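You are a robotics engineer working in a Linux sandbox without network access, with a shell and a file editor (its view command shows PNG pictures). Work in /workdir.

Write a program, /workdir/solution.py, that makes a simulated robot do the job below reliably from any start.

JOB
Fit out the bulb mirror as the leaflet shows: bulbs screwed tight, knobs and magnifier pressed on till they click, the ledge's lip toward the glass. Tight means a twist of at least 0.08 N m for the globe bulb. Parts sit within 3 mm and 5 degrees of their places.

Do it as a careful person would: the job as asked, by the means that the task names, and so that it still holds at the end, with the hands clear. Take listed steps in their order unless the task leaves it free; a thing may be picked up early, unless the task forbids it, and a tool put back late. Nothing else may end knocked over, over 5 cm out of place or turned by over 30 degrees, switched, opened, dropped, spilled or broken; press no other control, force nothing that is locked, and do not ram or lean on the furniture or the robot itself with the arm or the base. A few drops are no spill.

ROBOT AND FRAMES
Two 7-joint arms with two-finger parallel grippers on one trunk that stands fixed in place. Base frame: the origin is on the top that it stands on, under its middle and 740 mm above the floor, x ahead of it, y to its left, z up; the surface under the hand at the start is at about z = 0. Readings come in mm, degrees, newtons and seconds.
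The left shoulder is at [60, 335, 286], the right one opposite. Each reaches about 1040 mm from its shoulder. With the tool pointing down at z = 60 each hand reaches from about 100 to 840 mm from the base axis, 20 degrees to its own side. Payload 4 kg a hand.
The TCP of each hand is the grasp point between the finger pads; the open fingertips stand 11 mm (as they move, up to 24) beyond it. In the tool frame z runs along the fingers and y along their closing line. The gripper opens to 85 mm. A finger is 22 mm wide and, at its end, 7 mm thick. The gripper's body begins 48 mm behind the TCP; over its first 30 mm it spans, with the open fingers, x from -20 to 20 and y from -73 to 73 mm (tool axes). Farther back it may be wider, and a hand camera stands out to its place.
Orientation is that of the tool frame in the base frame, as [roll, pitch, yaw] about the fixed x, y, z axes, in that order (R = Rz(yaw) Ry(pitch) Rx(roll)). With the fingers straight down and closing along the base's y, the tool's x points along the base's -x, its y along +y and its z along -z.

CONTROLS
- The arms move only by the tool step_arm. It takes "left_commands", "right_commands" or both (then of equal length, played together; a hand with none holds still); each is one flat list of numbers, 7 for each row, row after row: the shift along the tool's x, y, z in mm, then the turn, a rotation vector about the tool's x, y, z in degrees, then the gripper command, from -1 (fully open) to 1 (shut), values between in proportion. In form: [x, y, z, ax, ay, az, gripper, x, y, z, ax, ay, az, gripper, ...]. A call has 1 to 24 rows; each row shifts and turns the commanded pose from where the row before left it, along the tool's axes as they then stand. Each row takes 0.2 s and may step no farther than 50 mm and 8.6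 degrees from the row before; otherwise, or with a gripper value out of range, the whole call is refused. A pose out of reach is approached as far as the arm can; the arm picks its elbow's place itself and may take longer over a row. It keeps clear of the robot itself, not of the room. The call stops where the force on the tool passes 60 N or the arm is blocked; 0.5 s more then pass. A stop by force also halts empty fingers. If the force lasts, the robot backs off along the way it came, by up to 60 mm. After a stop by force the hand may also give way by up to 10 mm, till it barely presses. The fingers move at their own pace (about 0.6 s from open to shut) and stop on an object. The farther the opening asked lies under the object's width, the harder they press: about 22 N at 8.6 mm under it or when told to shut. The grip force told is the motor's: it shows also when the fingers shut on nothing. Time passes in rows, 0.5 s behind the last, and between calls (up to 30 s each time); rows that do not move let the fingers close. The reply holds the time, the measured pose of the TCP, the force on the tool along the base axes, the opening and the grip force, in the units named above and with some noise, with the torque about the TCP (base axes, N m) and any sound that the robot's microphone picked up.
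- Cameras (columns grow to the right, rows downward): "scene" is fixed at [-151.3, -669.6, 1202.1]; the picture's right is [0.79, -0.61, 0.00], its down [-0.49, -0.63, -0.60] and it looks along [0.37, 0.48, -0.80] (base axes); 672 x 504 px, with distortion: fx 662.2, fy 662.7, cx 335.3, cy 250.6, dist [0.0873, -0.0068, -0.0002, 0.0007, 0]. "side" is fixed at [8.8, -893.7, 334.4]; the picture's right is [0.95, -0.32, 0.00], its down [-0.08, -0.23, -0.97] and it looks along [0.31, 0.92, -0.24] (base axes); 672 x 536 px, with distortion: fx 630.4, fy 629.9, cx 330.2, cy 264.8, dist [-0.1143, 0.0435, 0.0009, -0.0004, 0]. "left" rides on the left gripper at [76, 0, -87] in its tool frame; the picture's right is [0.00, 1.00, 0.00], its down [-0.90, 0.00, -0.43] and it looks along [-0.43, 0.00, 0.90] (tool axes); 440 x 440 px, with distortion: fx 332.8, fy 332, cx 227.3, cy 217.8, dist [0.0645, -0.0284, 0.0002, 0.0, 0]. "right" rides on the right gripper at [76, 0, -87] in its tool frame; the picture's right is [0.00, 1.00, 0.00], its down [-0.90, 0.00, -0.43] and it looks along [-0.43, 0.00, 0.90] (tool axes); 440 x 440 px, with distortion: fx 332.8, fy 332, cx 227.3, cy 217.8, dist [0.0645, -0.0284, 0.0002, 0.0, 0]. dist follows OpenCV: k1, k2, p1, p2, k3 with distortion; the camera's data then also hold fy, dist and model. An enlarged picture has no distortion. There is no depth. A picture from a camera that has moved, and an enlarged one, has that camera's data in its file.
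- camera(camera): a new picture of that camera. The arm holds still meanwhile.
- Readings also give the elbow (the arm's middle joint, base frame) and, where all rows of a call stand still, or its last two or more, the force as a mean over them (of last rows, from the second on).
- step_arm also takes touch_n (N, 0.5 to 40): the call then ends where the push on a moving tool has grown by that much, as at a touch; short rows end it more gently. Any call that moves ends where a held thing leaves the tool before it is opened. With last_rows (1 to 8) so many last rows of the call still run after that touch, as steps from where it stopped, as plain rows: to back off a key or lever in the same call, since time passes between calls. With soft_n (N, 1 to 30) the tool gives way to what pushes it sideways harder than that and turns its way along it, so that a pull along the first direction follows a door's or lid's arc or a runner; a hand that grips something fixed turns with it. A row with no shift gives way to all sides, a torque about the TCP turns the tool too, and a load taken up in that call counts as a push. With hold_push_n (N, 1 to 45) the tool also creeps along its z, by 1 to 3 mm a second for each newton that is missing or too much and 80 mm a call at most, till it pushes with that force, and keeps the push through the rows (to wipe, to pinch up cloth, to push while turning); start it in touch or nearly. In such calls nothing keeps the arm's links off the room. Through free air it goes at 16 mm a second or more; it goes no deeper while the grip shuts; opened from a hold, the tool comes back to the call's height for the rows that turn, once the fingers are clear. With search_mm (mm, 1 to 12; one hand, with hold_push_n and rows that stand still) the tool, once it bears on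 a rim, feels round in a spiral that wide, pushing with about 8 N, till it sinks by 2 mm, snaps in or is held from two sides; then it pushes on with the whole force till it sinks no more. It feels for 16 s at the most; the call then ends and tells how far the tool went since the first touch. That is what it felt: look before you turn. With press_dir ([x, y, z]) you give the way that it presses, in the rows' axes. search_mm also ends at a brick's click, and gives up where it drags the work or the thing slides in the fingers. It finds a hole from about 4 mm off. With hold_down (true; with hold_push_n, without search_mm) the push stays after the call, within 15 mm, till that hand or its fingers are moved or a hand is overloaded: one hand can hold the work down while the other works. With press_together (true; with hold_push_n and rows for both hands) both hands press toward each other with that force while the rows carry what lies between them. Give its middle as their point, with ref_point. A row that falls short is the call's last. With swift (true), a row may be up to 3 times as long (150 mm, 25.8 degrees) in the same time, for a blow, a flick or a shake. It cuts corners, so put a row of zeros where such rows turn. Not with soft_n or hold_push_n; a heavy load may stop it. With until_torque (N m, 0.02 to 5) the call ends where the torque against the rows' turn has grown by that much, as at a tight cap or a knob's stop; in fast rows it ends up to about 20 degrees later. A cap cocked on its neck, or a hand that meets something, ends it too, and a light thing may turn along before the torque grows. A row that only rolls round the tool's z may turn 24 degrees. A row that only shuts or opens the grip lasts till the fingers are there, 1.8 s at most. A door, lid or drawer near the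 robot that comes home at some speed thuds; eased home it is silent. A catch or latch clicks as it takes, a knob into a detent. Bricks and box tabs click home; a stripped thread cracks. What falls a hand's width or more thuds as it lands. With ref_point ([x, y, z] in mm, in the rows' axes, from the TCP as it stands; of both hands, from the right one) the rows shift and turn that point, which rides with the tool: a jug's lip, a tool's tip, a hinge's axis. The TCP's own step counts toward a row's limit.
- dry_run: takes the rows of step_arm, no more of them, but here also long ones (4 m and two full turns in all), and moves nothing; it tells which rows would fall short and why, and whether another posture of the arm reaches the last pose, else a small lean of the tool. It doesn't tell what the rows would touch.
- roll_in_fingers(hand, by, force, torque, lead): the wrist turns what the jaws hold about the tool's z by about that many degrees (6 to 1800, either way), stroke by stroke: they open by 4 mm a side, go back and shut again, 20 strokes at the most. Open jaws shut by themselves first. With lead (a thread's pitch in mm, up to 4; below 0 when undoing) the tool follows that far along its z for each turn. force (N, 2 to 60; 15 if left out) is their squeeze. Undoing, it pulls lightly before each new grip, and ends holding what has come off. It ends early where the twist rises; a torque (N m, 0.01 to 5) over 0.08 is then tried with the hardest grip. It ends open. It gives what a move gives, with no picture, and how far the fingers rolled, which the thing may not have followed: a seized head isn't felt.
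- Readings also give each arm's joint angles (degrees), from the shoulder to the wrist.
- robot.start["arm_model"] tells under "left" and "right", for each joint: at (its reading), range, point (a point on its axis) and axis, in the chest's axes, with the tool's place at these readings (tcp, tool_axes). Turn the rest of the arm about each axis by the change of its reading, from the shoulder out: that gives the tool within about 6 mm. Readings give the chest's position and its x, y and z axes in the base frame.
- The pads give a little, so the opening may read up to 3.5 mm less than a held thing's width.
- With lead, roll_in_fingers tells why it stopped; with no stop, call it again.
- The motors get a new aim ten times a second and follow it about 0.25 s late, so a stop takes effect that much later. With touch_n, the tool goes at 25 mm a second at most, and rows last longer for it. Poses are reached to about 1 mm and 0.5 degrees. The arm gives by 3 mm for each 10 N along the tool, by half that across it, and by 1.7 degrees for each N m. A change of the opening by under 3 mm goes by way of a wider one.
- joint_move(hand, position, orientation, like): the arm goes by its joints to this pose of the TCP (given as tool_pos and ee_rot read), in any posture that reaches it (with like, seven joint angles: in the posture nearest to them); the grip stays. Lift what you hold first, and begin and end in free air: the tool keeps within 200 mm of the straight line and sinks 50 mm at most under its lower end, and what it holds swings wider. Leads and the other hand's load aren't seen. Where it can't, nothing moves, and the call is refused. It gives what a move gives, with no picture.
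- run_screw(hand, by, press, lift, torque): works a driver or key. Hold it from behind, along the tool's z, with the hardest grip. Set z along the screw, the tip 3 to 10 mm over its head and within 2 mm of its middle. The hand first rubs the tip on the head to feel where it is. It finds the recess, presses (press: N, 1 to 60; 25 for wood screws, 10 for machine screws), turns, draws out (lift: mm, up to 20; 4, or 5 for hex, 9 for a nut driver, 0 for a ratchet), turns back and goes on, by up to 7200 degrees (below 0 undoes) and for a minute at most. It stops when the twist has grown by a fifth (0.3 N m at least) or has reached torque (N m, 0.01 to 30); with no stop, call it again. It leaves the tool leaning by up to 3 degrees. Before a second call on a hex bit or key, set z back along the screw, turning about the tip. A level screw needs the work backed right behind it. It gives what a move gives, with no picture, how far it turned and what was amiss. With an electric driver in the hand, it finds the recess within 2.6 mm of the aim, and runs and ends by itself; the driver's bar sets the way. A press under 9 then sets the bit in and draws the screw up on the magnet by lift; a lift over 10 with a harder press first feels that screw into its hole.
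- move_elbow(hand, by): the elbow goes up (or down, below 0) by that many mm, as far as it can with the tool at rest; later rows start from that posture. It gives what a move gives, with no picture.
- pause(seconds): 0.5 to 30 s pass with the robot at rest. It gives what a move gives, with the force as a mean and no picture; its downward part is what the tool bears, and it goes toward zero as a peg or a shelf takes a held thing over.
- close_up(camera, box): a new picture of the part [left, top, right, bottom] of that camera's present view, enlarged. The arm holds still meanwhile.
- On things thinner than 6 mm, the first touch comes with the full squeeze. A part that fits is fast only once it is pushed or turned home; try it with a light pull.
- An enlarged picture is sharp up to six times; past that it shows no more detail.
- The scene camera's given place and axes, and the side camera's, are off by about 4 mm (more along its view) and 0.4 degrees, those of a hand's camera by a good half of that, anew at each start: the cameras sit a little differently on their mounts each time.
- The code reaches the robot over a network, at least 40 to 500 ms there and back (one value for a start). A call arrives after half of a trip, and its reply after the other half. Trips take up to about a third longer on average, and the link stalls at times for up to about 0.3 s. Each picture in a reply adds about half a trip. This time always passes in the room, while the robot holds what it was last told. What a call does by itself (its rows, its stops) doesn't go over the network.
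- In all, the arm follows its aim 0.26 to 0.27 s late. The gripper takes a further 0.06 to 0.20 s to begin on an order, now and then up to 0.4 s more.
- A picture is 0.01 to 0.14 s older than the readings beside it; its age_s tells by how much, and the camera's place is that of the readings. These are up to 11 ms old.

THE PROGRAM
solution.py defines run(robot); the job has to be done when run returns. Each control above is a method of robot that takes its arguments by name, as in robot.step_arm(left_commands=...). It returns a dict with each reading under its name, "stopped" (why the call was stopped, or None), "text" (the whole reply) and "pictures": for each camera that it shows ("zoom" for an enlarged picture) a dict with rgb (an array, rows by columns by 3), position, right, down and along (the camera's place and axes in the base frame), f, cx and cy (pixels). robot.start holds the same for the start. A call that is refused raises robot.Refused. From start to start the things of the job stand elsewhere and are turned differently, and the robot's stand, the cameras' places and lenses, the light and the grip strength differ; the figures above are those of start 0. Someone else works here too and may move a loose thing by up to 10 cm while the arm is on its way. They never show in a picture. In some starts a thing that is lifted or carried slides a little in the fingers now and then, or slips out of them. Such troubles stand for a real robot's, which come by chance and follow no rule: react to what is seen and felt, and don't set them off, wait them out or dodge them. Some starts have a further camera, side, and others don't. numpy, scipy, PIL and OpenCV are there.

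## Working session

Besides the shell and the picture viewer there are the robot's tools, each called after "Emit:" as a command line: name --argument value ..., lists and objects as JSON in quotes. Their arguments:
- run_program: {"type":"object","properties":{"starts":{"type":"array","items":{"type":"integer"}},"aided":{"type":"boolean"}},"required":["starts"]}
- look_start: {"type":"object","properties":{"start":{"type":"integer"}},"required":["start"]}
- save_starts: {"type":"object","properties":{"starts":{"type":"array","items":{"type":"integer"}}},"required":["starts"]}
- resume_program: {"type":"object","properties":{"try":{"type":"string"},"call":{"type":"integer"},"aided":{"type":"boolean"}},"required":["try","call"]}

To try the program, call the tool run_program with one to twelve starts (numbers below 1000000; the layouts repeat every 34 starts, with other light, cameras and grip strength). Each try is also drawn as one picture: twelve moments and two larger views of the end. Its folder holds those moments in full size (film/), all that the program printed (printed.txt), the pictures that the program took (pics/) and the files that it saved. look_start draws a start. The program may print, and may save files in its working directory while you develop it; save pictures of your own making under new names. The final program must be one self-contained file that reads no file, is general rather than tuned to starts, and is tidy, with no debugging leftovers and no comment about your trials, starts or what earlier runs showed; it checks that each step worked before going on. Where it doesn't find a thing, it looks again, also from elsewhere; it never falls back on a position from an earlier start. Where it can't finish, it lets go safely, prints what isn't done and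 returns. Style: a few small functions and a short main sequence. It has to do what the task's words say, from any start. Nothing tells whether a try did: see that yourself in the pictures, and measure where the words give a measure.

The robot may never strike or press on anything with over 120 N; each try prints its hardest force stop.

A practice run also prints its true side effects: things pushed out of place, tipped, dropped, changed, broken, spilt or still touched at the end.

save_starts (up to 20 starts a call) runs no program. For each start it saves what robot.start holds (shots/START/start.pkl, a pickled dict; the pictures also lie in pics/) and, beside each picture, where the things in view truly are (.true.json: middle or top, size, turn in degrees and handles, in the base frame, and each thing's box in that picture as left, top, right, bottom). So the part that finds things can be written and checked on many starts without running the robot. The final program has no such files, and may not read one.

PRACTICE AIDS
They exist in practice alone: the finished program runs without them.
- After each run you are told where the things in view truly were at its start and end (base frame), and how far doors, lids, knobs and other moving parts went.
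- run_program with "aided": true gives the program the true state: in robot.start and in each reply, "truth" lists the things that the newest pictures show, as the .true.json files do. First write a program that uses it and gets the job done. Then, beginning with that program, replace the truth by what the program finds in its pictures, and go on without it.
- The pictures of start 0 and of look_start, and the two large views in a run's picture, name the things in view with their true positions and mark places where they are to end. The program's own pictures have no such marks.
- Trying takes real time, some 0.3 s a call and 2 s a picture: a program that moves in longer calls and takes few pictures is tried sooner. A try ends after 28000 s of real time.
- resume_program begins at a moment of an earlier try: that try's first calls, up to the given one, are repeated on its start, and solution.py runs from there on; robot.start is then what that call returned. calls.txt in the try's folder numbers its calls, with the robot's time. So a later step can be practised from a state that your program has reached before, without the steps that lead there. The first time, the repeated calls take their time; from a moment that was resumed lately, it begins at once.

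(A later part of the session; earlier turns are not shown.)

Emit:
run_program --starts '[465186,440262,629793,64830,280223,740933,825483,993570,771849,486250,574580,277923]'

```text
start 465186: the program ran to its end; ended at 1973 s after 817 calls; force stops 0; side effects: none; picture: runs/026_start465186/film.png
truly, at the start (base frame, mm): bulb mirror frame middle [355.0, -17.0, 29.0], turned 89.0 degrees; phone ledge middle [513.0, -336.0, 13.0], turned 151.0 degrees; globe bulb middle [295.0, 325.0, 41.0], turned 138.0 degrees; globe bulb middle [498.0, 281.0, 41.0], turned -162.0 degrees; globe bulb middle [498.0, 202.0, 41.0], turned -167.0 degrees; globe bulb middle [213.0, 279.0, 41.0], turned 83.0 degrees; globe bulb middle [363.0, 207.0, 45.0], turned -90.0 degrees; globe bulb middle [407.0, 371.0, 41.0], turned 89.0 degrees; dimmer knob middle [178.0, -112.0, 10.0], turned 110.0 degrees; dimmer knob middle [312.0, -449.0, 16.0], turned -25.0 degrees; round magnifier middle [194.0, -333.0, 15.0], turned 39.0 degrees; bulb holder middle [363.0, 245.0, 17.0], turned -90.0 degrees; blue work board middle [363.0, -45.0, 8.0], turned -90.0 degrees; bulb mirror leaflet middle [643.0, -45.0, 133.0], turned -90.0 degrees
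truly, at the end (base frame, mm): bulb mirror frame middle [355.0, -18.0, 29.0], turned 89.0 degrees; phone ledge middle [455.0, -20.0, 47.0], turned 89.0 degrees; globe bulb middle [428.0, 106.0, 59.0], turned 32.0 degrees; globe bulb middle [343.0, -142.0, 59.0], turned 63.0 degrees; globe bulb middle [263.0, -141.0, 59.0], turned 13.0 degrees; globe bulb middle [348.0, 107.0, 59.0], turned 8.0 degrees; globe bulb middle [268.0, 109.0, 59.0], turned -91.0 degrees; globe bulb middle [423.0, -144.0, 59.0], turned -90.0 degrees; dimmer knob middle [461.0, 55.0, 52.0], turned 51.0 degrees; dimmer knob middle [458.0, -95.0, 52.0], turned -40.0 degrees; round magnifier middle [287.0, 39.0, 51.0], turned 6.0 degrees; bulb holder middle [363.0, 245.0, 17.0], turned -90.0 degrees
The mirror is fitted out.

start 440262: the program ran to its end; ended at 2106 s after 842 calls; force stops 0; side effects: none; picture: runs/026_start440262/film.png
truly, at the start (base frame, mm): bulb mirror frame middle [283.0, -45.0, 29.0], turned 99.0 degrees; phone ledge middle [259.0, -411.0, 13.0], turned 60.0 degrees; globe bulb middle [136.0, 260.0, 35.0], turned -36.0 degrees; globe bulb middle [171.0, 383.0, 41.0], turned 146.0 degrees; globe bulb middle [491.0, 309.0, 35.0], turned 158.0 degrees; globe bulb middle [208.0, 208.0, 41.0], turned 119.0 degrees; globe bulb middle [315.0, 415.0, 41.0], turned 71.0 degrees; globe bulb middle [381.0, 390.0, 41.0], turned 54.0 degrees; dimmer knob middle [277.0, -338.0, 16.0], turned -154.0 degrees; dimmer knob middle [330.0, -385.0, 16.0], turned -55.0 degrees; round magnifier middle [362.0, -310.0, 15.0], turned 15.0 degrees; bulb holder middle [313.0, 295.0, 17.0], turned -90.0 degrees; bulb mirror leaflet middle [593.0, 18.0,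 133.0], turned -90.0 degrees; blue work board middle [313.0, 5.0, 8.0], turned -90.0 degrees
truly, at the end (base frame, mm): bulb mirror frame middle [283.0, -45.0, 29.0], turned 99.0 degrees; phone ledge middle [381.0, -30.0, 47.0], turned 99.0 degrees; globe bulb middle [175.0, 65.0, 59.0], turned -11.0 degrees; globe bulb middle [334.0, 89.0, 59.0], turned 172.0 degrees; globe bulb middle [255.0, 77.0, 59.0], turned 116.0 degrees; globe bulb middle [213.0, -182.0, 59.0], turned 100.0 degrees; globe bulb middle [371.0, -159.0, 59.0], turned 97.0 degrees; globe bulb middle [292.0, -170.0, 59.0], turned 86.0 degrees; dimmer knob middle [375.0, 44.0, 52.0], turned 168.0 degrees; dimmer knob middle [397.0, -104.0, 52.0], turned 31.0 degrees; round magnifier middle [206.0, -1.0, 51.0], turned 43.0 degrees; bulb holder middle [313.0, 295.0, 17.0], turned -90.0 degrees; ceiling light button middle [688.0, -490.0, 363.0], slid to -0.0 (shut 0.0, open 3.0); dressing table light button middle [688.0, -430.0, 363.0], slid to -0.0 (shut 0.0, open 3.0)
truly, parts that move: ceiling light button slides from 0 (shut) to 3 (open) mm: -0 at the start, -0 to -0 on the way, -0 at the end; dressing table light button slides from 0 (shut) to 3 (open) mm: -0 at the start, -0 to -0 on the way, -0 at the end
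Looking again: the magnifier slipped from the right hand.
The mirror is fitted out.

start 629793: the program ran to its end; ended at 2123 s after 873 calls; force stops 0; side effects: none; picture: runs/026_start629793/film.png
truly, at the start (base frame, mm): bulb mirror frame middle [300.0, 7.0, 29.0], turned 7.0 degrees; phone ledge middle [336.0, -337.0, 13.0], turned 82.0 degrees; globe bulb middle [164.0, 266.0, 41.0], turned 100.0 degrees; globe bulb middle [324.0, 466.0, 41.0], turned 126.0 degrees; globe bulb middle [178.0, 463.0, 41.0], turned -61.0 degrees; globe bulb middle [451.0, 444.0, 41.0], turned -128.0 degrees; globe bulb middle [282.0, 218.0, 41.0], turned -177.0 degrees; globe bulb middle [432.0, 295.0, 41.0], turned 59.0 degrees; dimmer knob middle [451.0, -294.0, 16.0], turned -169.0 degrees; dimmer knob middle [176.0, -250.0, 16.0], turned 115.0 degrees; round magnifier middle [270.0, -329.0, 15.0], turned 155.0 degrees; bulb mirror leaflet middle [593.0, 55.0, 133.0], turned -90.0 degrees; dressing table light button middle [688.0, -380.0, 363.0], slid to -0.0 (shut 0.0, open 3.0); blue work board middle [313.0, 55.0, 8.0], turned -90.0 degrees; ceiling light button middle [688.0, -440.0, 363.0], slid to -0.0 (shut 0.0, open 3.0); bulb holder middle [313.0, 345.0, 17.0], turned -90.0 degrees
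truly, at the end (base frame, mm): bulb mirror frame middle [299.0, 7.0, 29.0], turned 8.0 degrees; phone ledge middle [313.0, -91.0, 47.0], turned 8.0 degrees; globe bulb middle [164.0, 80.0, 59.0], turned 123.0 degrees; globe bulb middle [422.0, 34.0, 59.0], turned 75.0 degrees; globe bulb middle [412.0, 113.0, 59.0], turned 152.0 degrees; globe bulb middle [433.0, -46.0, 59.0], turned 134.0 degrees; globe bulb middle [185.0, -79.0, 59.0], turned 87.0 degrees; globe bulb middle [174.0, 1.0, 59.0], turned 7.0 degrees; dimmer knob middle [239.0, -106.0, 52.0], turned -118.0 degrees; dimmer knob middle [387.0, -86.0, 52.0], turned -28.0 degrees; round magnifier middle [345.0, 84.0, 51.0], turned 147.0 degrees; bulb holder middle [313.0, 345.0, 17.0], turned -90.0 degrees; ceiling light button middle [688.0, -440.0, 363.0], slid to -0.0 (shut 0.0, open 3.0); dressing table light button middle [688.0, -380.0, 363.0], slid to -0.0 (shut 0.0, open 3.0)
truly, parts that move: dressing table light button slides from 0 (shut) to 3 (open) mm: -0 at the start, -0 to -0 on the way, -0 at the end; ceiling light button slides from 0 (shut) to 3 (open) mm: -0 at the start, -0 to -0 on the way, -0 at the end
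Looking again: the left hand missed the bulb.
The mirror is fitted out.

start 64830: the program ran to its end; ended at 2423 s after 1056 calls; force stops 0; side effects: none; picture: runs/026_start64830/film.png
truly, at the start (base frame, mm): bulb mirror frame middle [250.0, -24.0, 28.0], turned 166.0 degrees; phone ledge middle [218.0, -238.0, 13.0], turned -70.0 degrees; globe bulb middle [350.0, 183.0, 41.0], turned -111.0 degrees; globe bulb middle [298.0, 433.0, 41.0], turned 107.0 degrees; globe bulb middle [522.0, 369.0, 41.0], turned -38.0 degrees; globe bulb middle [498.0, 69.0, 41.0], turned -18.0 degrees; globe bulb middle [429.0, 401.0, 21.0], turned -8.0 degrees; globe bulb middle [202.0, 356.0, 41.0], turned -99.0 degrees; dimmer knob middle [235.0, -328.0, 16.0], turned -111.0 degrees; dimmer knob middle [524.0, -318.0, 16.0], turned -106.0 degrees; round magnifier middle [490.0, -176.0, 15.0], turned -112.0 degrees; bulb mirror leaflet middle [647.0, -9.0, 133.0], turned -90.0 degrees; blue work board middle [363.0, 5.0, 8.0], turned -90.0 degrees; bulb holder middle [363.0, 295.0, 17.0], turned -90.0 degrees; dressing table light button middle [738.0, -430.0, 363.0], slid to -0.0 (shut 0.0, open 3.0)
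truly, at the end (base frame, mm): bulb mirror frame middle [248.0, -21.0, 28.0], turned 166.0 degrees; phone ledge middle [272.0, 75.0, 46.0], turned 166.0 degrees; globe bulb middle [366.0, -61.0, 60.0], turned -5.0 degrees; globe bulb middle [144.0, 78.0, 57.0], turned 33.0 degrees; globe bulb middle [347.0, -139.0, 59.0], turned 144.0 degrees; globe bulb middle [386.0, 17.0, 60.0], turned 106.0 degrees; globe bulb middle [104.0, -77.0, 56.0], turned -159.0 degrees; globe bulb middle [124.0, 1.0, 57.0], turned -42.0 degrees; dimmer knob middle [201.0, 99.0, 50.0], turned -138.0 degrees; dimmer knob middle [346.0, 62.0, 52.0], turned 89.0 degrees; round magnifier middle [177.0, -75.0, 49.0], turned 52.0 degrees; bulb holder middle [363.0, 295.0, 17.0], turned -90.0 degrees
truly, parts that move: dressing table light button slides from 0 (shut) to 3 (open) mm: -0 at the start, -0 to -0 on the way, -0 at the end; ceiling light button slides from 0 (shut) to 3 (open) mm: -0 at the start, -0 to -0 on the way, -0 at the end
Looking again: bulb 6 does not go in.
The mirror is fitted out.

start 280223: the program ran to its end; ended at 2493 s after 970 calls; force stops 0; side effects: none; picture: runs/026_start280223/film.png
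truly, at the start (base frame, mm): bulb mirror frame middle [316.0, -52.0, 29.0], turned 161.0 degrees; phone ledge middle [187.0, -286.0, 12.0], turned 23.0 degrees; globe bulb middle [177.0, 171.0, 35.0], turned -113.0 degrees; globe bulb middle [225.0, 192.0, 22.0], turned 122.0 degrees; globe bulb middle [141.0, 251.0, 16.0], turned -15.0 degrees; globe bulb middle [501.0, 190.0, 41.0], turned 51.0 degrees; globe bulb middle [309.0, 343.0, 41.0], turned -37.0 degrees; globe bulb middle [569.0, 306.0, 15.0], turned -139.0 degrees; dimmer knob middle [360.0, -441.0, 16.0], turned 87.0 degrees; dimmer knob middle [295.0, -440.0, 16.0], turned -104.0 degrees; round magnifier middle [509.0, -405.0, 15.0], turned 12.0 degrees; dressing table light button middle [738.0, -480.0, 363.0], slid to -0.0 (shut 0.0, open 3.0); bulb mirror leaflet middle [650.0, -44.0, 133.0], turned -90.0 degrees; bulb holder middle [363.0, 245.0, 17.0], turned -90.0 degrees; ceiling light button middle [738.0, -540.0, 363.0], slid to -0.0 (shut 0.0, open 3.0); blue work board middle [363.0, -45.0, 8.0], turned -90.0 degrees
truly, at the end (base frame, mm): bulb mirror frame middle [316.0, -52.0, 29.0], turned 160.0 degrees; phone ledge middle [349.0, 41.0, 47.0], turned 160.0 degrees; globe bulb middle [403.0, -179.0, 59.0], turned -71.0 degrees; globe bulb middle [195.0, -20.0, 59.0], turned 58.0 degrees; globe bulb middle [221.0, 56.0, 59.0], turned -94.0 degrees; globe bulb middle [457.0, -28.0, 59.0], turned -13.0 degrees; globe bulb middle [430.0, -103.0, 59.0], turned 20.0 degrees; globe bulb middle [168.0, -95.0, 59.0], turned -122.0 degrees; dimmer knob middle [280.0, 71.0, 52.0], turned -83.0 degrees; dimmer knob middle [421.0, 21.0, 52.0], turned -117.0 degrees; round magnifier middle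 [241.0, -100.0, 51.0], turned 110.0 degrees; bulb holder middle [363.0, 245.0, 17.0], turned -90.0 degrees
truly, parts that move: dressing table light button slides from 0 (shut) to 3 (open) mm: -0 at the start, -0 to -0 on the way, -0 at the end; ceiling light button slides from 0 (shut) to 3 (open) mm: -0 at the start, -0 to -0 on the way, -0 at the end
Looking again: the right hand missed the knob.
The mirror is fitted out.

start 740933: the program ran to its end; ended at 2112 s after 820 calls; force stops 0; side effects: none; picture: runs/026_start740933/film.png
truly, at the start (base frame, mm): bulb mirror frame middle [255.0, 17.0, 28.0], turned 3.0 degrees; phone ledge middle [140.0, -211.0, 12.0], turned -122.0 degrees; globe bulb middle [251.0, 397.0, 41.0], turned -116.0 degrees; globe bulb middle [132.0, 266.0, 35.0], turned -58.0 degrees; globe bulb middle [327.0, 429.0, 41.0], turned -161.0 degrees; globe bulb middle [144.0, 235.0, 25.0], turned 75.0 degrees; globe bulb middle [440.0, 344.0, 41.0], turned -137.0 degrees; globe bulb middle [479.0, 255.0, 41.0], turned 94.0 degrees; dimmer knob middle [294.0, -277.0, 16.0], turned 78.0 degrees; dimmer knob middle [557.0, -346.0, 10.0], turned 159.0 degrees; round magnifier middle [337.0, -189.0, 15.0], turned 63.0 degrees; blue work board middle [313.0, 5.0, 8.0], turned -90.0 degrees; bulb mirror leaflet middle [593.0, 5.0, 133.0], turned -90.0 degrees; bulb holder middle [313.0, 295.0, 17.0], turned -90.0 degrees
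truly, at the end (base frame, mm): bulb mirror frame middle [255.0, 18.0, 28.0], turned 2.0 degrees; phone ledge middle [259.0, -82.0, 46.0], turned 2.0 degrees; globe bulb middle [130.0, 23.0, 57.0], turned -172.0 degrees; globe bulb middle [380.0, 33.0, 59.0], turned -40.0 degrees; globe bulb middle [127.0, 103.0, 57.0], turned 128.0 degrees; globe bulb middle [376.0, 113.0, 59.0], turned 73.0 degrees; globe bulb middle [133.0, -57.0, 57.0], turned -102.0 degrees; globe bulb middle [383.0, -47.0, 59.0], turned -23.0 degrees; dimmer knob middle [184.0, -89.0, 50.0], turned -154.0 degrees; dimmer knob middle [334.0, -83.0, 52.0], turned -155.0 degrees; round magnifier middle [307.0, 90.0, 50.0], turned 80.0 degrees; bulb holder middle [313.0, 295.0, 17.0], turned -90.0 degrees; ceiling light button middle [688.0, -490.0, 363.0], slid to -0.0 (shut 0.0, open 3.0); dressing table light button middle [688.0, -430.0, 363.0], slid to -0.0 (shut 0.0, open 3.0)
truly, parts that move: ceiling light button slides from 0 (shut) to 3 (open) mm: -0 at the start, -0 to -0 on the way, -0 at the end; dressing table light button slides from 0 (shut) to 3 (open) mm: -0 at the start, -0 to -0 on the way, -0 at the end
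The mirror is fitted out.

start 825483: the program ran to its end; ended at 2212 s after 911 calls; force stops 0; side effects: none; picture: runs/026_start825483/film.png
truly, at the start (base frame, mm): bulb mirror frame middle [358.0, -95.0, 29.0], turned -90.0 degrees; phone ledge middle [450.0, -493.0, 13.0], turned -112.0 degrees; globe bulb middle [287.0, 233.0, 45.0], turned -90.0 degrees; globe bulb middle [224.0, 246.0, 41.0], turned -4.0 degrees; globe bulb middle [436.0, 305.0, 41.0], turned 107.0 degrees; globe bulb middle [317.0, 322.0, 41.0], turned -79.0 degrees; globe bulb middle [363.0, 233.0, 45.0], turned -55.0 degrees; globe bulb middle [506.0, 251.0, 41.0], turned 89.0 degrees; dimmer knob middle [199.0, -292.0, 16.0], turned 37.0 degrees; dimmer knob middle [529.0, -470.0, 16.0], turned 20.0 degrees; round magnifier middle [350.0, -474.0, 15.0], turned -27.0 degrees; bulb holder middle [363.0, 195.0, 17.0], turned -90.0 degrees; bulb mirror leaflet middle [643.0, -95.0, 133.0], turned -90.0 degrees; blue work board middle [363.0, -95.0, 8.0], turned -90.0 degrees
truly, at the end (base frame, mm): bulb mirror frame middle [359.0, -95.0, 29.0], turned -90.0 degrees; phone ledge middle [259.0, -95.0, 47.0], turned -90.0 degrees; globe bulb middle [288.0, -220.0, 59.0], turned -104.0 degrees; globe bulb middle [449.0, 29.0, 59.0], turned 55.0 degrees; globe bulb middle [369.0, 30.0, 59.0], turned 49.0 degrees; globe bulb middle [289.0, 30.0, 59.0], turned -168.0 degrees; globe bulb middle [448.0, -221.0, 59.0], turned -53.0 degrees; globe bulb middle [368.0, -220.0, 59.0], turned 59.0 degrees; dimmer knob middle [254.0, -170.0, 52.0], turned -94.0 degrees; dimmer knob middle [255.0, -20.0, 52.0], turned -176.0 degrees; round magnifier middle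 [428.0, -150.0, 51.0], turned 2.0 degrees; bulb holder middle [363.0, 195.0, 17.0], turned -90.0 degrees
truly, parts that move: dressing table light button slides from 0 (shut) to 3 (open) mm: -0 at the start, -0 to -0 on the way, -0 at the end; ceiling light button slides from 0 (shut) to 3 (open) mm: -0 at the start, -0 to -0 on the way, -0 at the end
Looking again: the right hand did not arrive: stopped in row 8 (right hand): the force on the tool changed by as much as was asked; the commanded pose now lies on the row's line, as far along as the tool got.
The mirror is fitted out.

start 993570: the program ran to its end; ended at 2240 s after 854 calls; force stops 0; side effects: none; picture: runs/026_start993570/film.png
truly, at the start (base frame, mm): bulb mirror frame middle [322.0, -12.0, 29.0], turned 88.0 degrees; phone ledge middle [503.0, -274.0, 11.0], turned 118.0 degrees; globe bulb middle [326.0, 204.0, 41.0], turned -87.0 degrees; globe bulb middle [494.0, 278.0, 18.0], turned 19.0 degrees; globe bulb middle [467.0, 315.0, 41.0], turned 153.0 degrees; globe bulb middle [351.0, 412.0, 41.0], turned -57.0 degrees; globe bulb middle [458.0, 399.0, 41.0], turned -77.0 degrees; globe bulb middle [187.0, 317.0, 41.0], turned -13.0 degrees; dimmer knob middle [241.0, -393.0, 16.0], turned 18.0 degrees; dimmer knob middle [181.0, -290.0, 16.0], turned 173.0 degrees; round magnifier middle [336.0, -353.0, 15.0], turned 159.0 degrees; bulb mirror leaflet middle [596.0, -3.0, 133.0], turned -90.0 degrees; bulb holder middle [313.0, 295.0, 17.0], turned -90.0 degrees; dressing table light button middle [688.0, -430.0, 363.0], slid to -0.0 (shut 0.0, open 3.0); blue work board middle [313.0, 5.0, 8.0], turned -90.0 degrees; ceiling light button middle [688.0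, -490.0, 363.0], slid to -0.0 (shut 0.0, open 3.0)
truly, at the end (base frame, mm): bulb mirror frame middle [322.0, -13.0, 29.0], turned 89.0 degrees; phone ledge middle [421.0, -15.0, 47.0], turned 89.0 degrees; globe bulb middle [395.0, 111.0, 59.0], turned 139.0 degrees; globe bulb middle [235.0, 115.0, 59.0], turned -15.0 degrees; globe bulb middle [388.0, -139.0, 59.0], turned 108.0 degrees; globe bulb middle [308.0, -137.0, 59.0], turned -11.0 degrees; globe bulb middle [228.0, -135.0, 59.0], turned -136.0 degrees; globe bulb middle [315.0, 113.0, 59.0], turned 1.0 degrees; dimmer knob middle [424.0, -90.0, 52.0], turned 158.0 degrees; dimmer knob middle [427.0, 60.0, 52.0], turned 68.0 degrees; round magnifier middle [253.0, 44.0, 51.0], turned -6.0 degrees; bulb holder middle [313.0, 295.0, 17.0], turned -90.0 degrees; ceiling light button middle [688.0, -490.0, 363.0], slid to -0.0 (shut 0.0, open 3.0); dressing table light button middle [688.0, -430.0, 363.0], slid to -0.0 (shut 0.0, open 3.0)
truly, parts that move: dressing table light button slides from 0 (shut) to 3 (open) mm: -0 at the start, -0 to -0 on the way, -0 at the end; ceiling light button slides from 0 (shut) to 3 (open) mm: -0 at the start, -0 to -0 on the way, -0 at the end
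The mirror is fitted out.

start 771849: the program ran to its end; ended at 1918 s after 750 calls; force stops 0; side effects: none; picture: runs/026_start771849/film.png
truly, at the start (base frame, mm): bulb mirror frame middle [324.0, -1.0, 29.0], turned -15.0 degrees; phone ledge middle [294.0, -421.0, 13.0], turned -2.0 degrees; globe bulb middle [286.0, 288.0, 45.0], turned -90.0 degrees; globe bulb middle [276.0, 385.0, 41.0], turned 137.0 degrees; globe bulb middle [386.0, 379.0, 41.0], turned -103.0 degrees; globe bulb middle [201.0, 290.0, 41.0], turned -124.0 degrees; globe bulb middle [529.0, 258.0, 41.0], turned 64.0 degrees; globe bulb middle [438.0, 211.0, 45.0], turned -90.0 degrees; dimmer knob middle [607.0, -406.0, 10.0], turned -149.0 degrees; dimmer knob middle [455.0, -283.0, 16.0], turned 63.0 degrees; round magnifier middle [353.0, -287.0, 15.0], turned -81.0 degrees; bulb mirror leaflet middle [650.0, -73.0, 133.0], turned -89.0 degrees; bulb holder middle [362.0, 250.0, 17.0], turned -90.0 degrees; blue work board middle [360.0, -40.0, 8.0], turned -90.0 degrees
truly, at the end (base frame, mm): bulb mirror frame middle [325.0, 0.0, 29.0], turned -15.0 degrees; phone ledge middle [299.0, -96.0, 47.0], turned -15.0 degrees; globe bulb middle [470.0, 53.0, 59.0], turned -180.0 degrees; globe bulb middle [449.0, -24.0, 59.0], turned 2.0 degrees; globe bulb middle [208.0, 43.0, 59.0], turned -163.0 degrees; globe bulb middle [186.0, -35.0, 59.0], turned -139.0 degrees; globe bulb middle [229.0, 120.0, 59.0], turned -86.0 degrees; globe bulb middle [427.0, -101.0, 59.0], turned -60.0 degrees; dimmer knob middle [370.0, -120.0, 52.0], turned -115.0 degrees; dimmer knob middle [225.0, -81.0, 52.0], turned -2.0 degrees; round magnifier middle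 [397.0, 53.0, 51.0], turned -129.0 degrees; bulb holder middle [362.0, 250.0, 17.0], turned -90.0 degrees
The mirror is fitted out.

start 486250: the program ran to its end; ended at 1981 s after 803 calls; force stops 0; side effects: none; picture: runs/026_start486250/film.png
truly, at the start (base frame, mm): bulb mirror frame middle [299.0, -12.0, 28.0], turned -174.0 degrees; phone ledge middle [519.0, -371.0, 13.0], turned -95.0 degrees; globe bulb middle [221.0, 347.0, 41.0], turned 155.0 degrees; globe bulb middle [481.0, 276.0, 41.0], turned 2.0 degrees; globe bulb middle [423.0, 359.0, 41.0], turned -41.0 degrees; globe bulb middle [494.0, 362.0, 41.0], turned 22.0 degrees; globe bulb middle [531.0, 213.0, 41.0], turned -138.0 degrees; globe bulb middle [198.0, 252.0, 41.0], turned -131.0 degrees; dimmer knob middle [157.0, -197.0, 10.0], turned 156.0 degrees; dimmer knob middle [164.0, -399.0, 10.0], turned 36.0 degrees; round magnifier middle [263.0, -371.0, 15.0], turned 81.0 degrees; bulb mirror leaflet middle [643.0, -45.0, 133.0], turned -90.0 degrees; blue work board middle [363.0, -45.0, 8.0], turned -90.0 degrees; bulb holder middle [363.0, 245.0, 17.0], turned -90.0 degrees
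truly, at the end (base frame, mm): bulb mirror frame middle [299.0, -12.0, 28.0], turned -174.0 degrees; phone ledge middle [289.0, 87.0, 46.0], turned -174.0 degrees; globe bulb middle [432.0, -89.0, 60.0], turned 177.0 degrees; globe bulb middle [176.0, -34.0, 57.0], turned -19.0 degrees; globe bulb middle [425.0, -9.0, 60.0], turned -139.0 degrees; globe bulb middle [417.0, 70.0, 59.0], turned 91.0 degrees; globe bulb middle [168.0, 46.0, 57.0], turned 108.0 degrees; globe bulb middle [184.0, -114.0, 57.0], turned -65.0 degrees; dimmer knob middle [364.0, 99.0, 52.0], turned 173.0 degrees; dimmer knob middle [214.0, 84.0, 50.0], turned 5.0 degrees; round magnifier middle [251.0, -87.0, 50.0], turned 116.0 degrees; bulb holder middle [363.0, 245.0, 17.0], turned -90.0 degrees
truly, parts that move: dressing table light button slides from 0 (shut) to 3 (open) mm: -0 at the start, -0 to -0 on the way, -0 at the end; ceiling light button slides from 0 (shut) to 3 (open) mm: -0 at the start, -0 to -0 on the way, -0 at the end
The mirror is fitted out.

start 574580: the program ran to its end; ended at 2526 s after 1007 calls; force stops 0; side effects: none; picture: runs/026_start574580/film.png
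truly, at the start (base frame, mm): bulb mirror frame middle [236.0, -9.0, 28.0], turned 174.0 degrees; phone ledge middle [215.0, -349.0, 13.0], turned 55.0 degrees; globe bulb middle [458.0, 196.0, 41.0], turned 150.0 degrees; globe bulb middle [192.0, 281.0, 41.0], turned -106.0 degrees; globe bulb middle [321.0, 357.0, 41.0], turned 138.0 degrees; globe bulb middle [198.0, 352.0, 41.0], turned 78.0 degrees; globe bulb middle [473.0, 282.0, 41.0], turned -172.0 degrees; globe bulb middle [185.0, 200.0, 41.0], turned 86.0 degrees; dimmer knob middle [452.0, -399.0, 16.0], turned -71.0 degrees; dimmer knob middle [333.0, -406.0, 16.0], turned 156.0 degrees; round magnifier middle [137.0, -212.0, 12.0], turned 20.0 degrees; bulb holder middle [337.0, 252.0, 17.0], turned -91.0 degrees; bulb mirror leaflet middle [636.0, -38.0, 133.0], turned -93.0 degrees; blue work board middle [331.0, -38.0, 8.0], turned -91.0 degrees
truly, at the end (base frame, mm): bulb mirror frame middle [236.0, -8.0, 28.0], turned 174.0 degrees; phone ledge middle [246.0, 91.0, 46.0], turned 174.0 degrees; globe bulb middle [119.0, 75.0, 57.0], turned 100.0 degrees; globe bulb middle [350.0, -111.0, 59.0], turned 7.0 degrees; globe bulb middle [368.0, 48.0, 60.0], turned 103.0 degrees; globe bulb middle [110.0, -5.0, 57.0], turned 118.0 degrees; globe bulb middle [359.0, -32.0, 60.0], turned -177.0 degrees; globe bulb middle [102.0, -84.0, 57.0], turned 81.0 degrees; dimmer knob middle [322.0, 87.0, 52.0], turned 20.0 degrees; dimmer knob middle [173.0, 103.0, 50.0], turned -128.0 degrees; round magnifier middle [174.0, -72.0, 49.0], turned -2.0 degrees; bulb holder middle [337.0, 252.0, 17.0], turned -91.0 degrees
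Looking again: the right hand missed the ledge.
The mirror is fitted out.

start 277923: the program ran to its end; ended at 2061 s after 830 calls; force stops 0; side effects: none; picture: runs/026_start277923/film.png
truly, at the start (base frame, mm): bulb mirror frame middle [320.0, 16.0, 29.0], turned 160.0 degrees; phone ledge middle [184.0, -225.0, 12.0], turned -4.0 degrees; globe bulb middle [544.0, 320.0, 35.0], turned -178.0 degrees; globe bulb middle [315.0, 431.0, 41.0], turned 48.0 degrees; globe bulb middle [159.0, 267.0, 16.0], turned -106.0 degrees; globe bulb middle [185.0, 357.0, 35.0], turned -105.0 degrees; globe bulb middle [240.0, 431.0, 41.0], turned 35.0 degrees; globe bulb middle [483.0, 442.0, 41.0], turned -47.0 degrees; dimmer knob middle [250.0, -298.0, 16.0], turned -6.0 degrees; dimmer knob middle [489.0, -257.0, 16.0], turned 57.0 degrees; round magnifier middle [260.0, -363.0, 15.0], turned 32.0 degrees; bulb holder middle [363.0, 345.0, 17.0], turned -90.0 degrees; blue work board middle [363.0, 55.0, 8.0], turned -90.0 degrees; bulb mirror leaflet middle [643.0, 55.0, 133.0], turned -90.0 degrees
truly, at the end (base frame, mm): bulb mirror frame middle [320.0, 17.0, 29.0], turned 159.0 degrees; phone ledge middle [355.0, 109.0, 47.0], turned 159.0 degrees; globe bulb middle [199.0, 51.0, 59.0], turned 135.0 degrees; globe bulb middle [433.0, -37.0, 59.0], turned -1.0 degrees; globe bulb middle [171.0, -24.0, 59.0], turned 11.0 degrees; globe bulb middle [227.0, 126.0, 59.0], turned 146.0 degrees; globe bulb middle [405.0, -112.0, 59.0], turned 37.0 degrees; globe bulb middle [462.0, 38.0, 59.0], turned -81.0 degrees; dimmer knob middle [427.0, 88.0, 52.0], turned 36.0 degrees; dimmer knob middle [286.0, 140.0, 52.0], turned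 92.0 degrees; round magnifier middle [244.0, -30.0, 51.0], turned 5.0 degrees; bulb holder middle [363.0, 345.0, 17.0], turned -90.0 degrees
truly, parts that move: dressing table light button slides from 0 (shut) to 3 (open) mm: -0 at the start, -0 to -0 on the way, -0 at the end; ceiling light button slides from 0 (shut) to 3 (open) mm: -0 at the start, -0 to -0 on the way, -0 at the end
The mirror is fitted out.
```

```bash
cd /workdir && cat > v/026.txt <<'EOF'
465186 | 355 -18 89 | 455 -20 47 89 | 428 106 59 343 -142 59 263 -141 59 348 107 59 268 109 59 423 -144 59 | 461 55 52 458 -95 52 | 287 39 51
440262 | 283 -45 99 | 381 -30 47 99 | 175 65 59 334 89 59 255 77 59 213 -182 59 371 -159 59 292 -170 59 | 375 44 52 397 -104 52 | 206 -1 51
629793 | 299 7 8 | 313 -91 47 8 | 164 80 59 422 34 59 412 113 59 433 -46 59 185 -79 59 174 1 59 | 239 -106 52 387 -86 52 | 345 84 51
64830 | 248 -21 166 | 272 75 46 166 | 366 -61 60 144 78 57 347 -139 59 386 17 60 104 -77 56 124 1 57 | 201 99 50 346 62 52 | 177 -75 49
280223 | 316 -52 160 | 349 41 47 160 | 403 -179 59 195 -20 59 221 56 59 457 -28 59 430 -103 59 168 -95 59 | 280 71 52 421 21 52 | 241 -100 51
740933 | 255 18 2 | 259 -82 46 2 | 130 23 57 380 33 59 127 103 57 376 113 59 133 -57 57 383 -47 59 | 184 -89 50 334 -83 52 | 307 90 50
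825483 | 359 -95 -90 | 259 -95 47 -90 | 288 -220 59 449 29 59 369 30 59 289 30 59 448 -221 59 368 -220 59 | 254 -170 52 255 -20 52 | 428 -150 51
993570 | 322 -13 89 | 421 -15 47 89 | 395 111 59 235 115 59 388 -139 59 308 -137 59 228 -135 59 315 113 59 | 424 -90 52 427 60 52 | 253 44 51
771849 | 325 0 -15 | 299 -96 47 -15 | 470 53 59 449 -24 59 208 43 59 186 -35 59 229 120 59 427 -101 59 | 370 -120 52 225 -81 52 | 397 53 51
486250 | 299 -12 -174 | 289 87 46 -174 | 432 -89 60 176 -34 57 425 -9 60 417 70 59 168 46 57 184 -114 57 | 364 99 52 214 84 50 | 251 -87 50
574580 | 236 -8 174 | 246 91 46 174 | 119 75 57 350 -111 59 368 48 60 110 -5 57 359 -32 60 102 -84 57 | 322 87 52 173 103 50 | 174 -72 49
277923 | 320 17 159 | 355 109 47 159 | 199 51 59 433 -37 59 171 -24 59 227 126 59 405 -112 59 462 38 59 | 427 88 52 286 140 52 | 244 -30 51
EOF
python3 tools/check.py < v/026.txt; md5sum solution.py runs/026_start64830/solution.py
python3 - <<'EOF'
import cv2,numpy as np,glob
ims=[]
for d in sorted(glob.glob('runs/026_*')):
    im=cv2.imread(sorted(glob.glob(d+'/film/*.png'))[-1]); h,w=im.shape[:2]
    im=cv2.resize(im[int(h*.12):int(h*.87),int(w*.2):int(w*.95)],(400,300),interpolation=cv2.INTER_AREA)
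    cv2.putText(im,d.split('start')[1],(5,18),0,.6,(0,255,255),2); ims.append(im)
cv2.imwrite('v/ends26.png',np.vstack([np.hstack(ims[i:i+4]) for i in range(0,12,4)]))
EOF
```

```text
465186 {'l': 1, 'b': 6, 'k': 2, 'm': 1} sideways<=1.1 height<=0.0 (frame slope 0.0) ledge turn 0
440262 {'l': 1, 'b': 6, 'k': 2, 'm': 1} sideways<=0.7 height<=0.0 (frame slope 0.0) ledge turn 0
629793 {'l': 1, 'b': 6, 'k': 2, 'm': 1} sideways<=1.1 height<=0.0 (frame slope 0.0) ledge turn 0
64830 {'l': 1, 'b': 6, 'k': 2, 'm': 1} sideways<=1.0 height<=0.5 (frame slope 0.7) ledge turn 0
280223 {'l': 1, 'b': 6, 'k': 2, 'm': 1} sideways<=0.8 height<=0.0 (frame slope 0.0) ledge turn 0
740933 {'l': 1, 'b': 6, 'k': 2, 'm': 1} sideways<=0.6 height<=0.4 (frame slope 0.5) ledge turn 0
825483 {'l': 1, 'b': 6, 'k': 2, 'm': 1} sideways<=0.8 height<=0.0 (frame slope 0.0) ledge turn 0
993570 {'l': 1, 'b': 6, 'k': 2, 'm': 1} sideways<=1.1 height<=0.0 (frame slope 0.0) ledge turn 0
771849 {'l': 1, 'b': 6, 'k': 2, 'm': 1} sideways<=1.0 height<=0.0 (frame slope 0.0) ledge turn 0
486250 {'l': 1, 'b': 6, 'k': 2, 'm': 1} sideways<=0.9 height<=0.5 (frame slope 0.7) ledge turn 0
574580 {'l': 1, 'b': 6, 'k': 2, 'm': 1} sideways<=0.9 height<=0.5 (frame slope 0.6) ledge turn 0
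277923 {'l': 1, 'b': 6, 'k': 2, 'm': 1} sideways<=1.2 height<=0.0 (frame slope 0.0) ledge turn 0
34a03d7eaf547d8b2c6405c80561cbac  solution.py
34a03d7eaf547d8b2c6405c80561cbac  runs/026_start64830/solution.py
```

View /workdir/v/ends26.png

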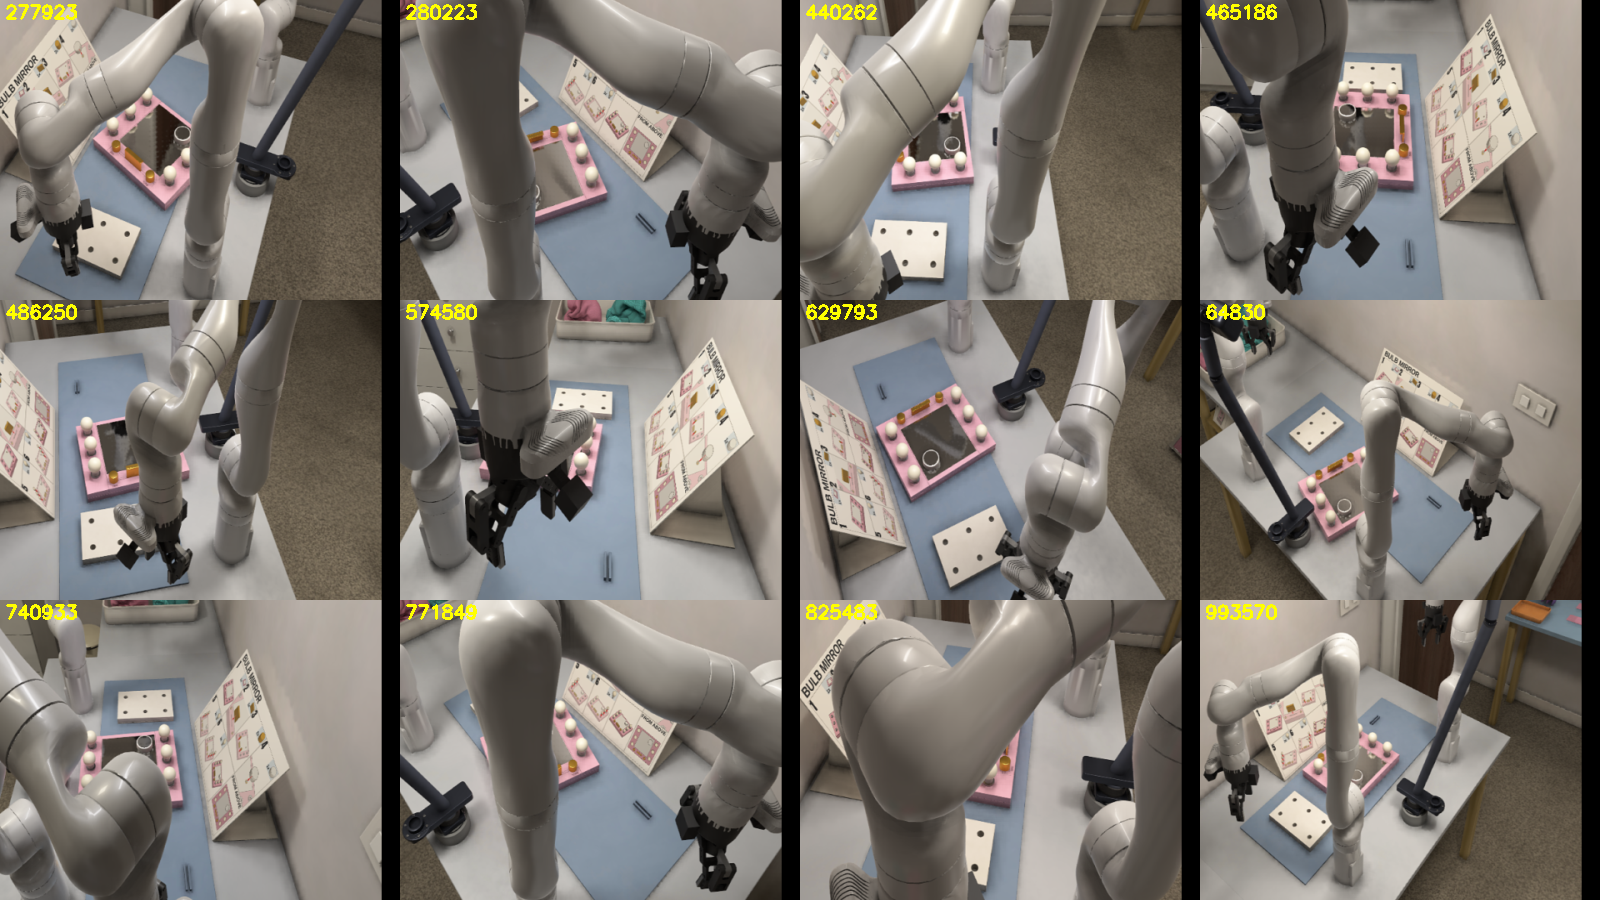

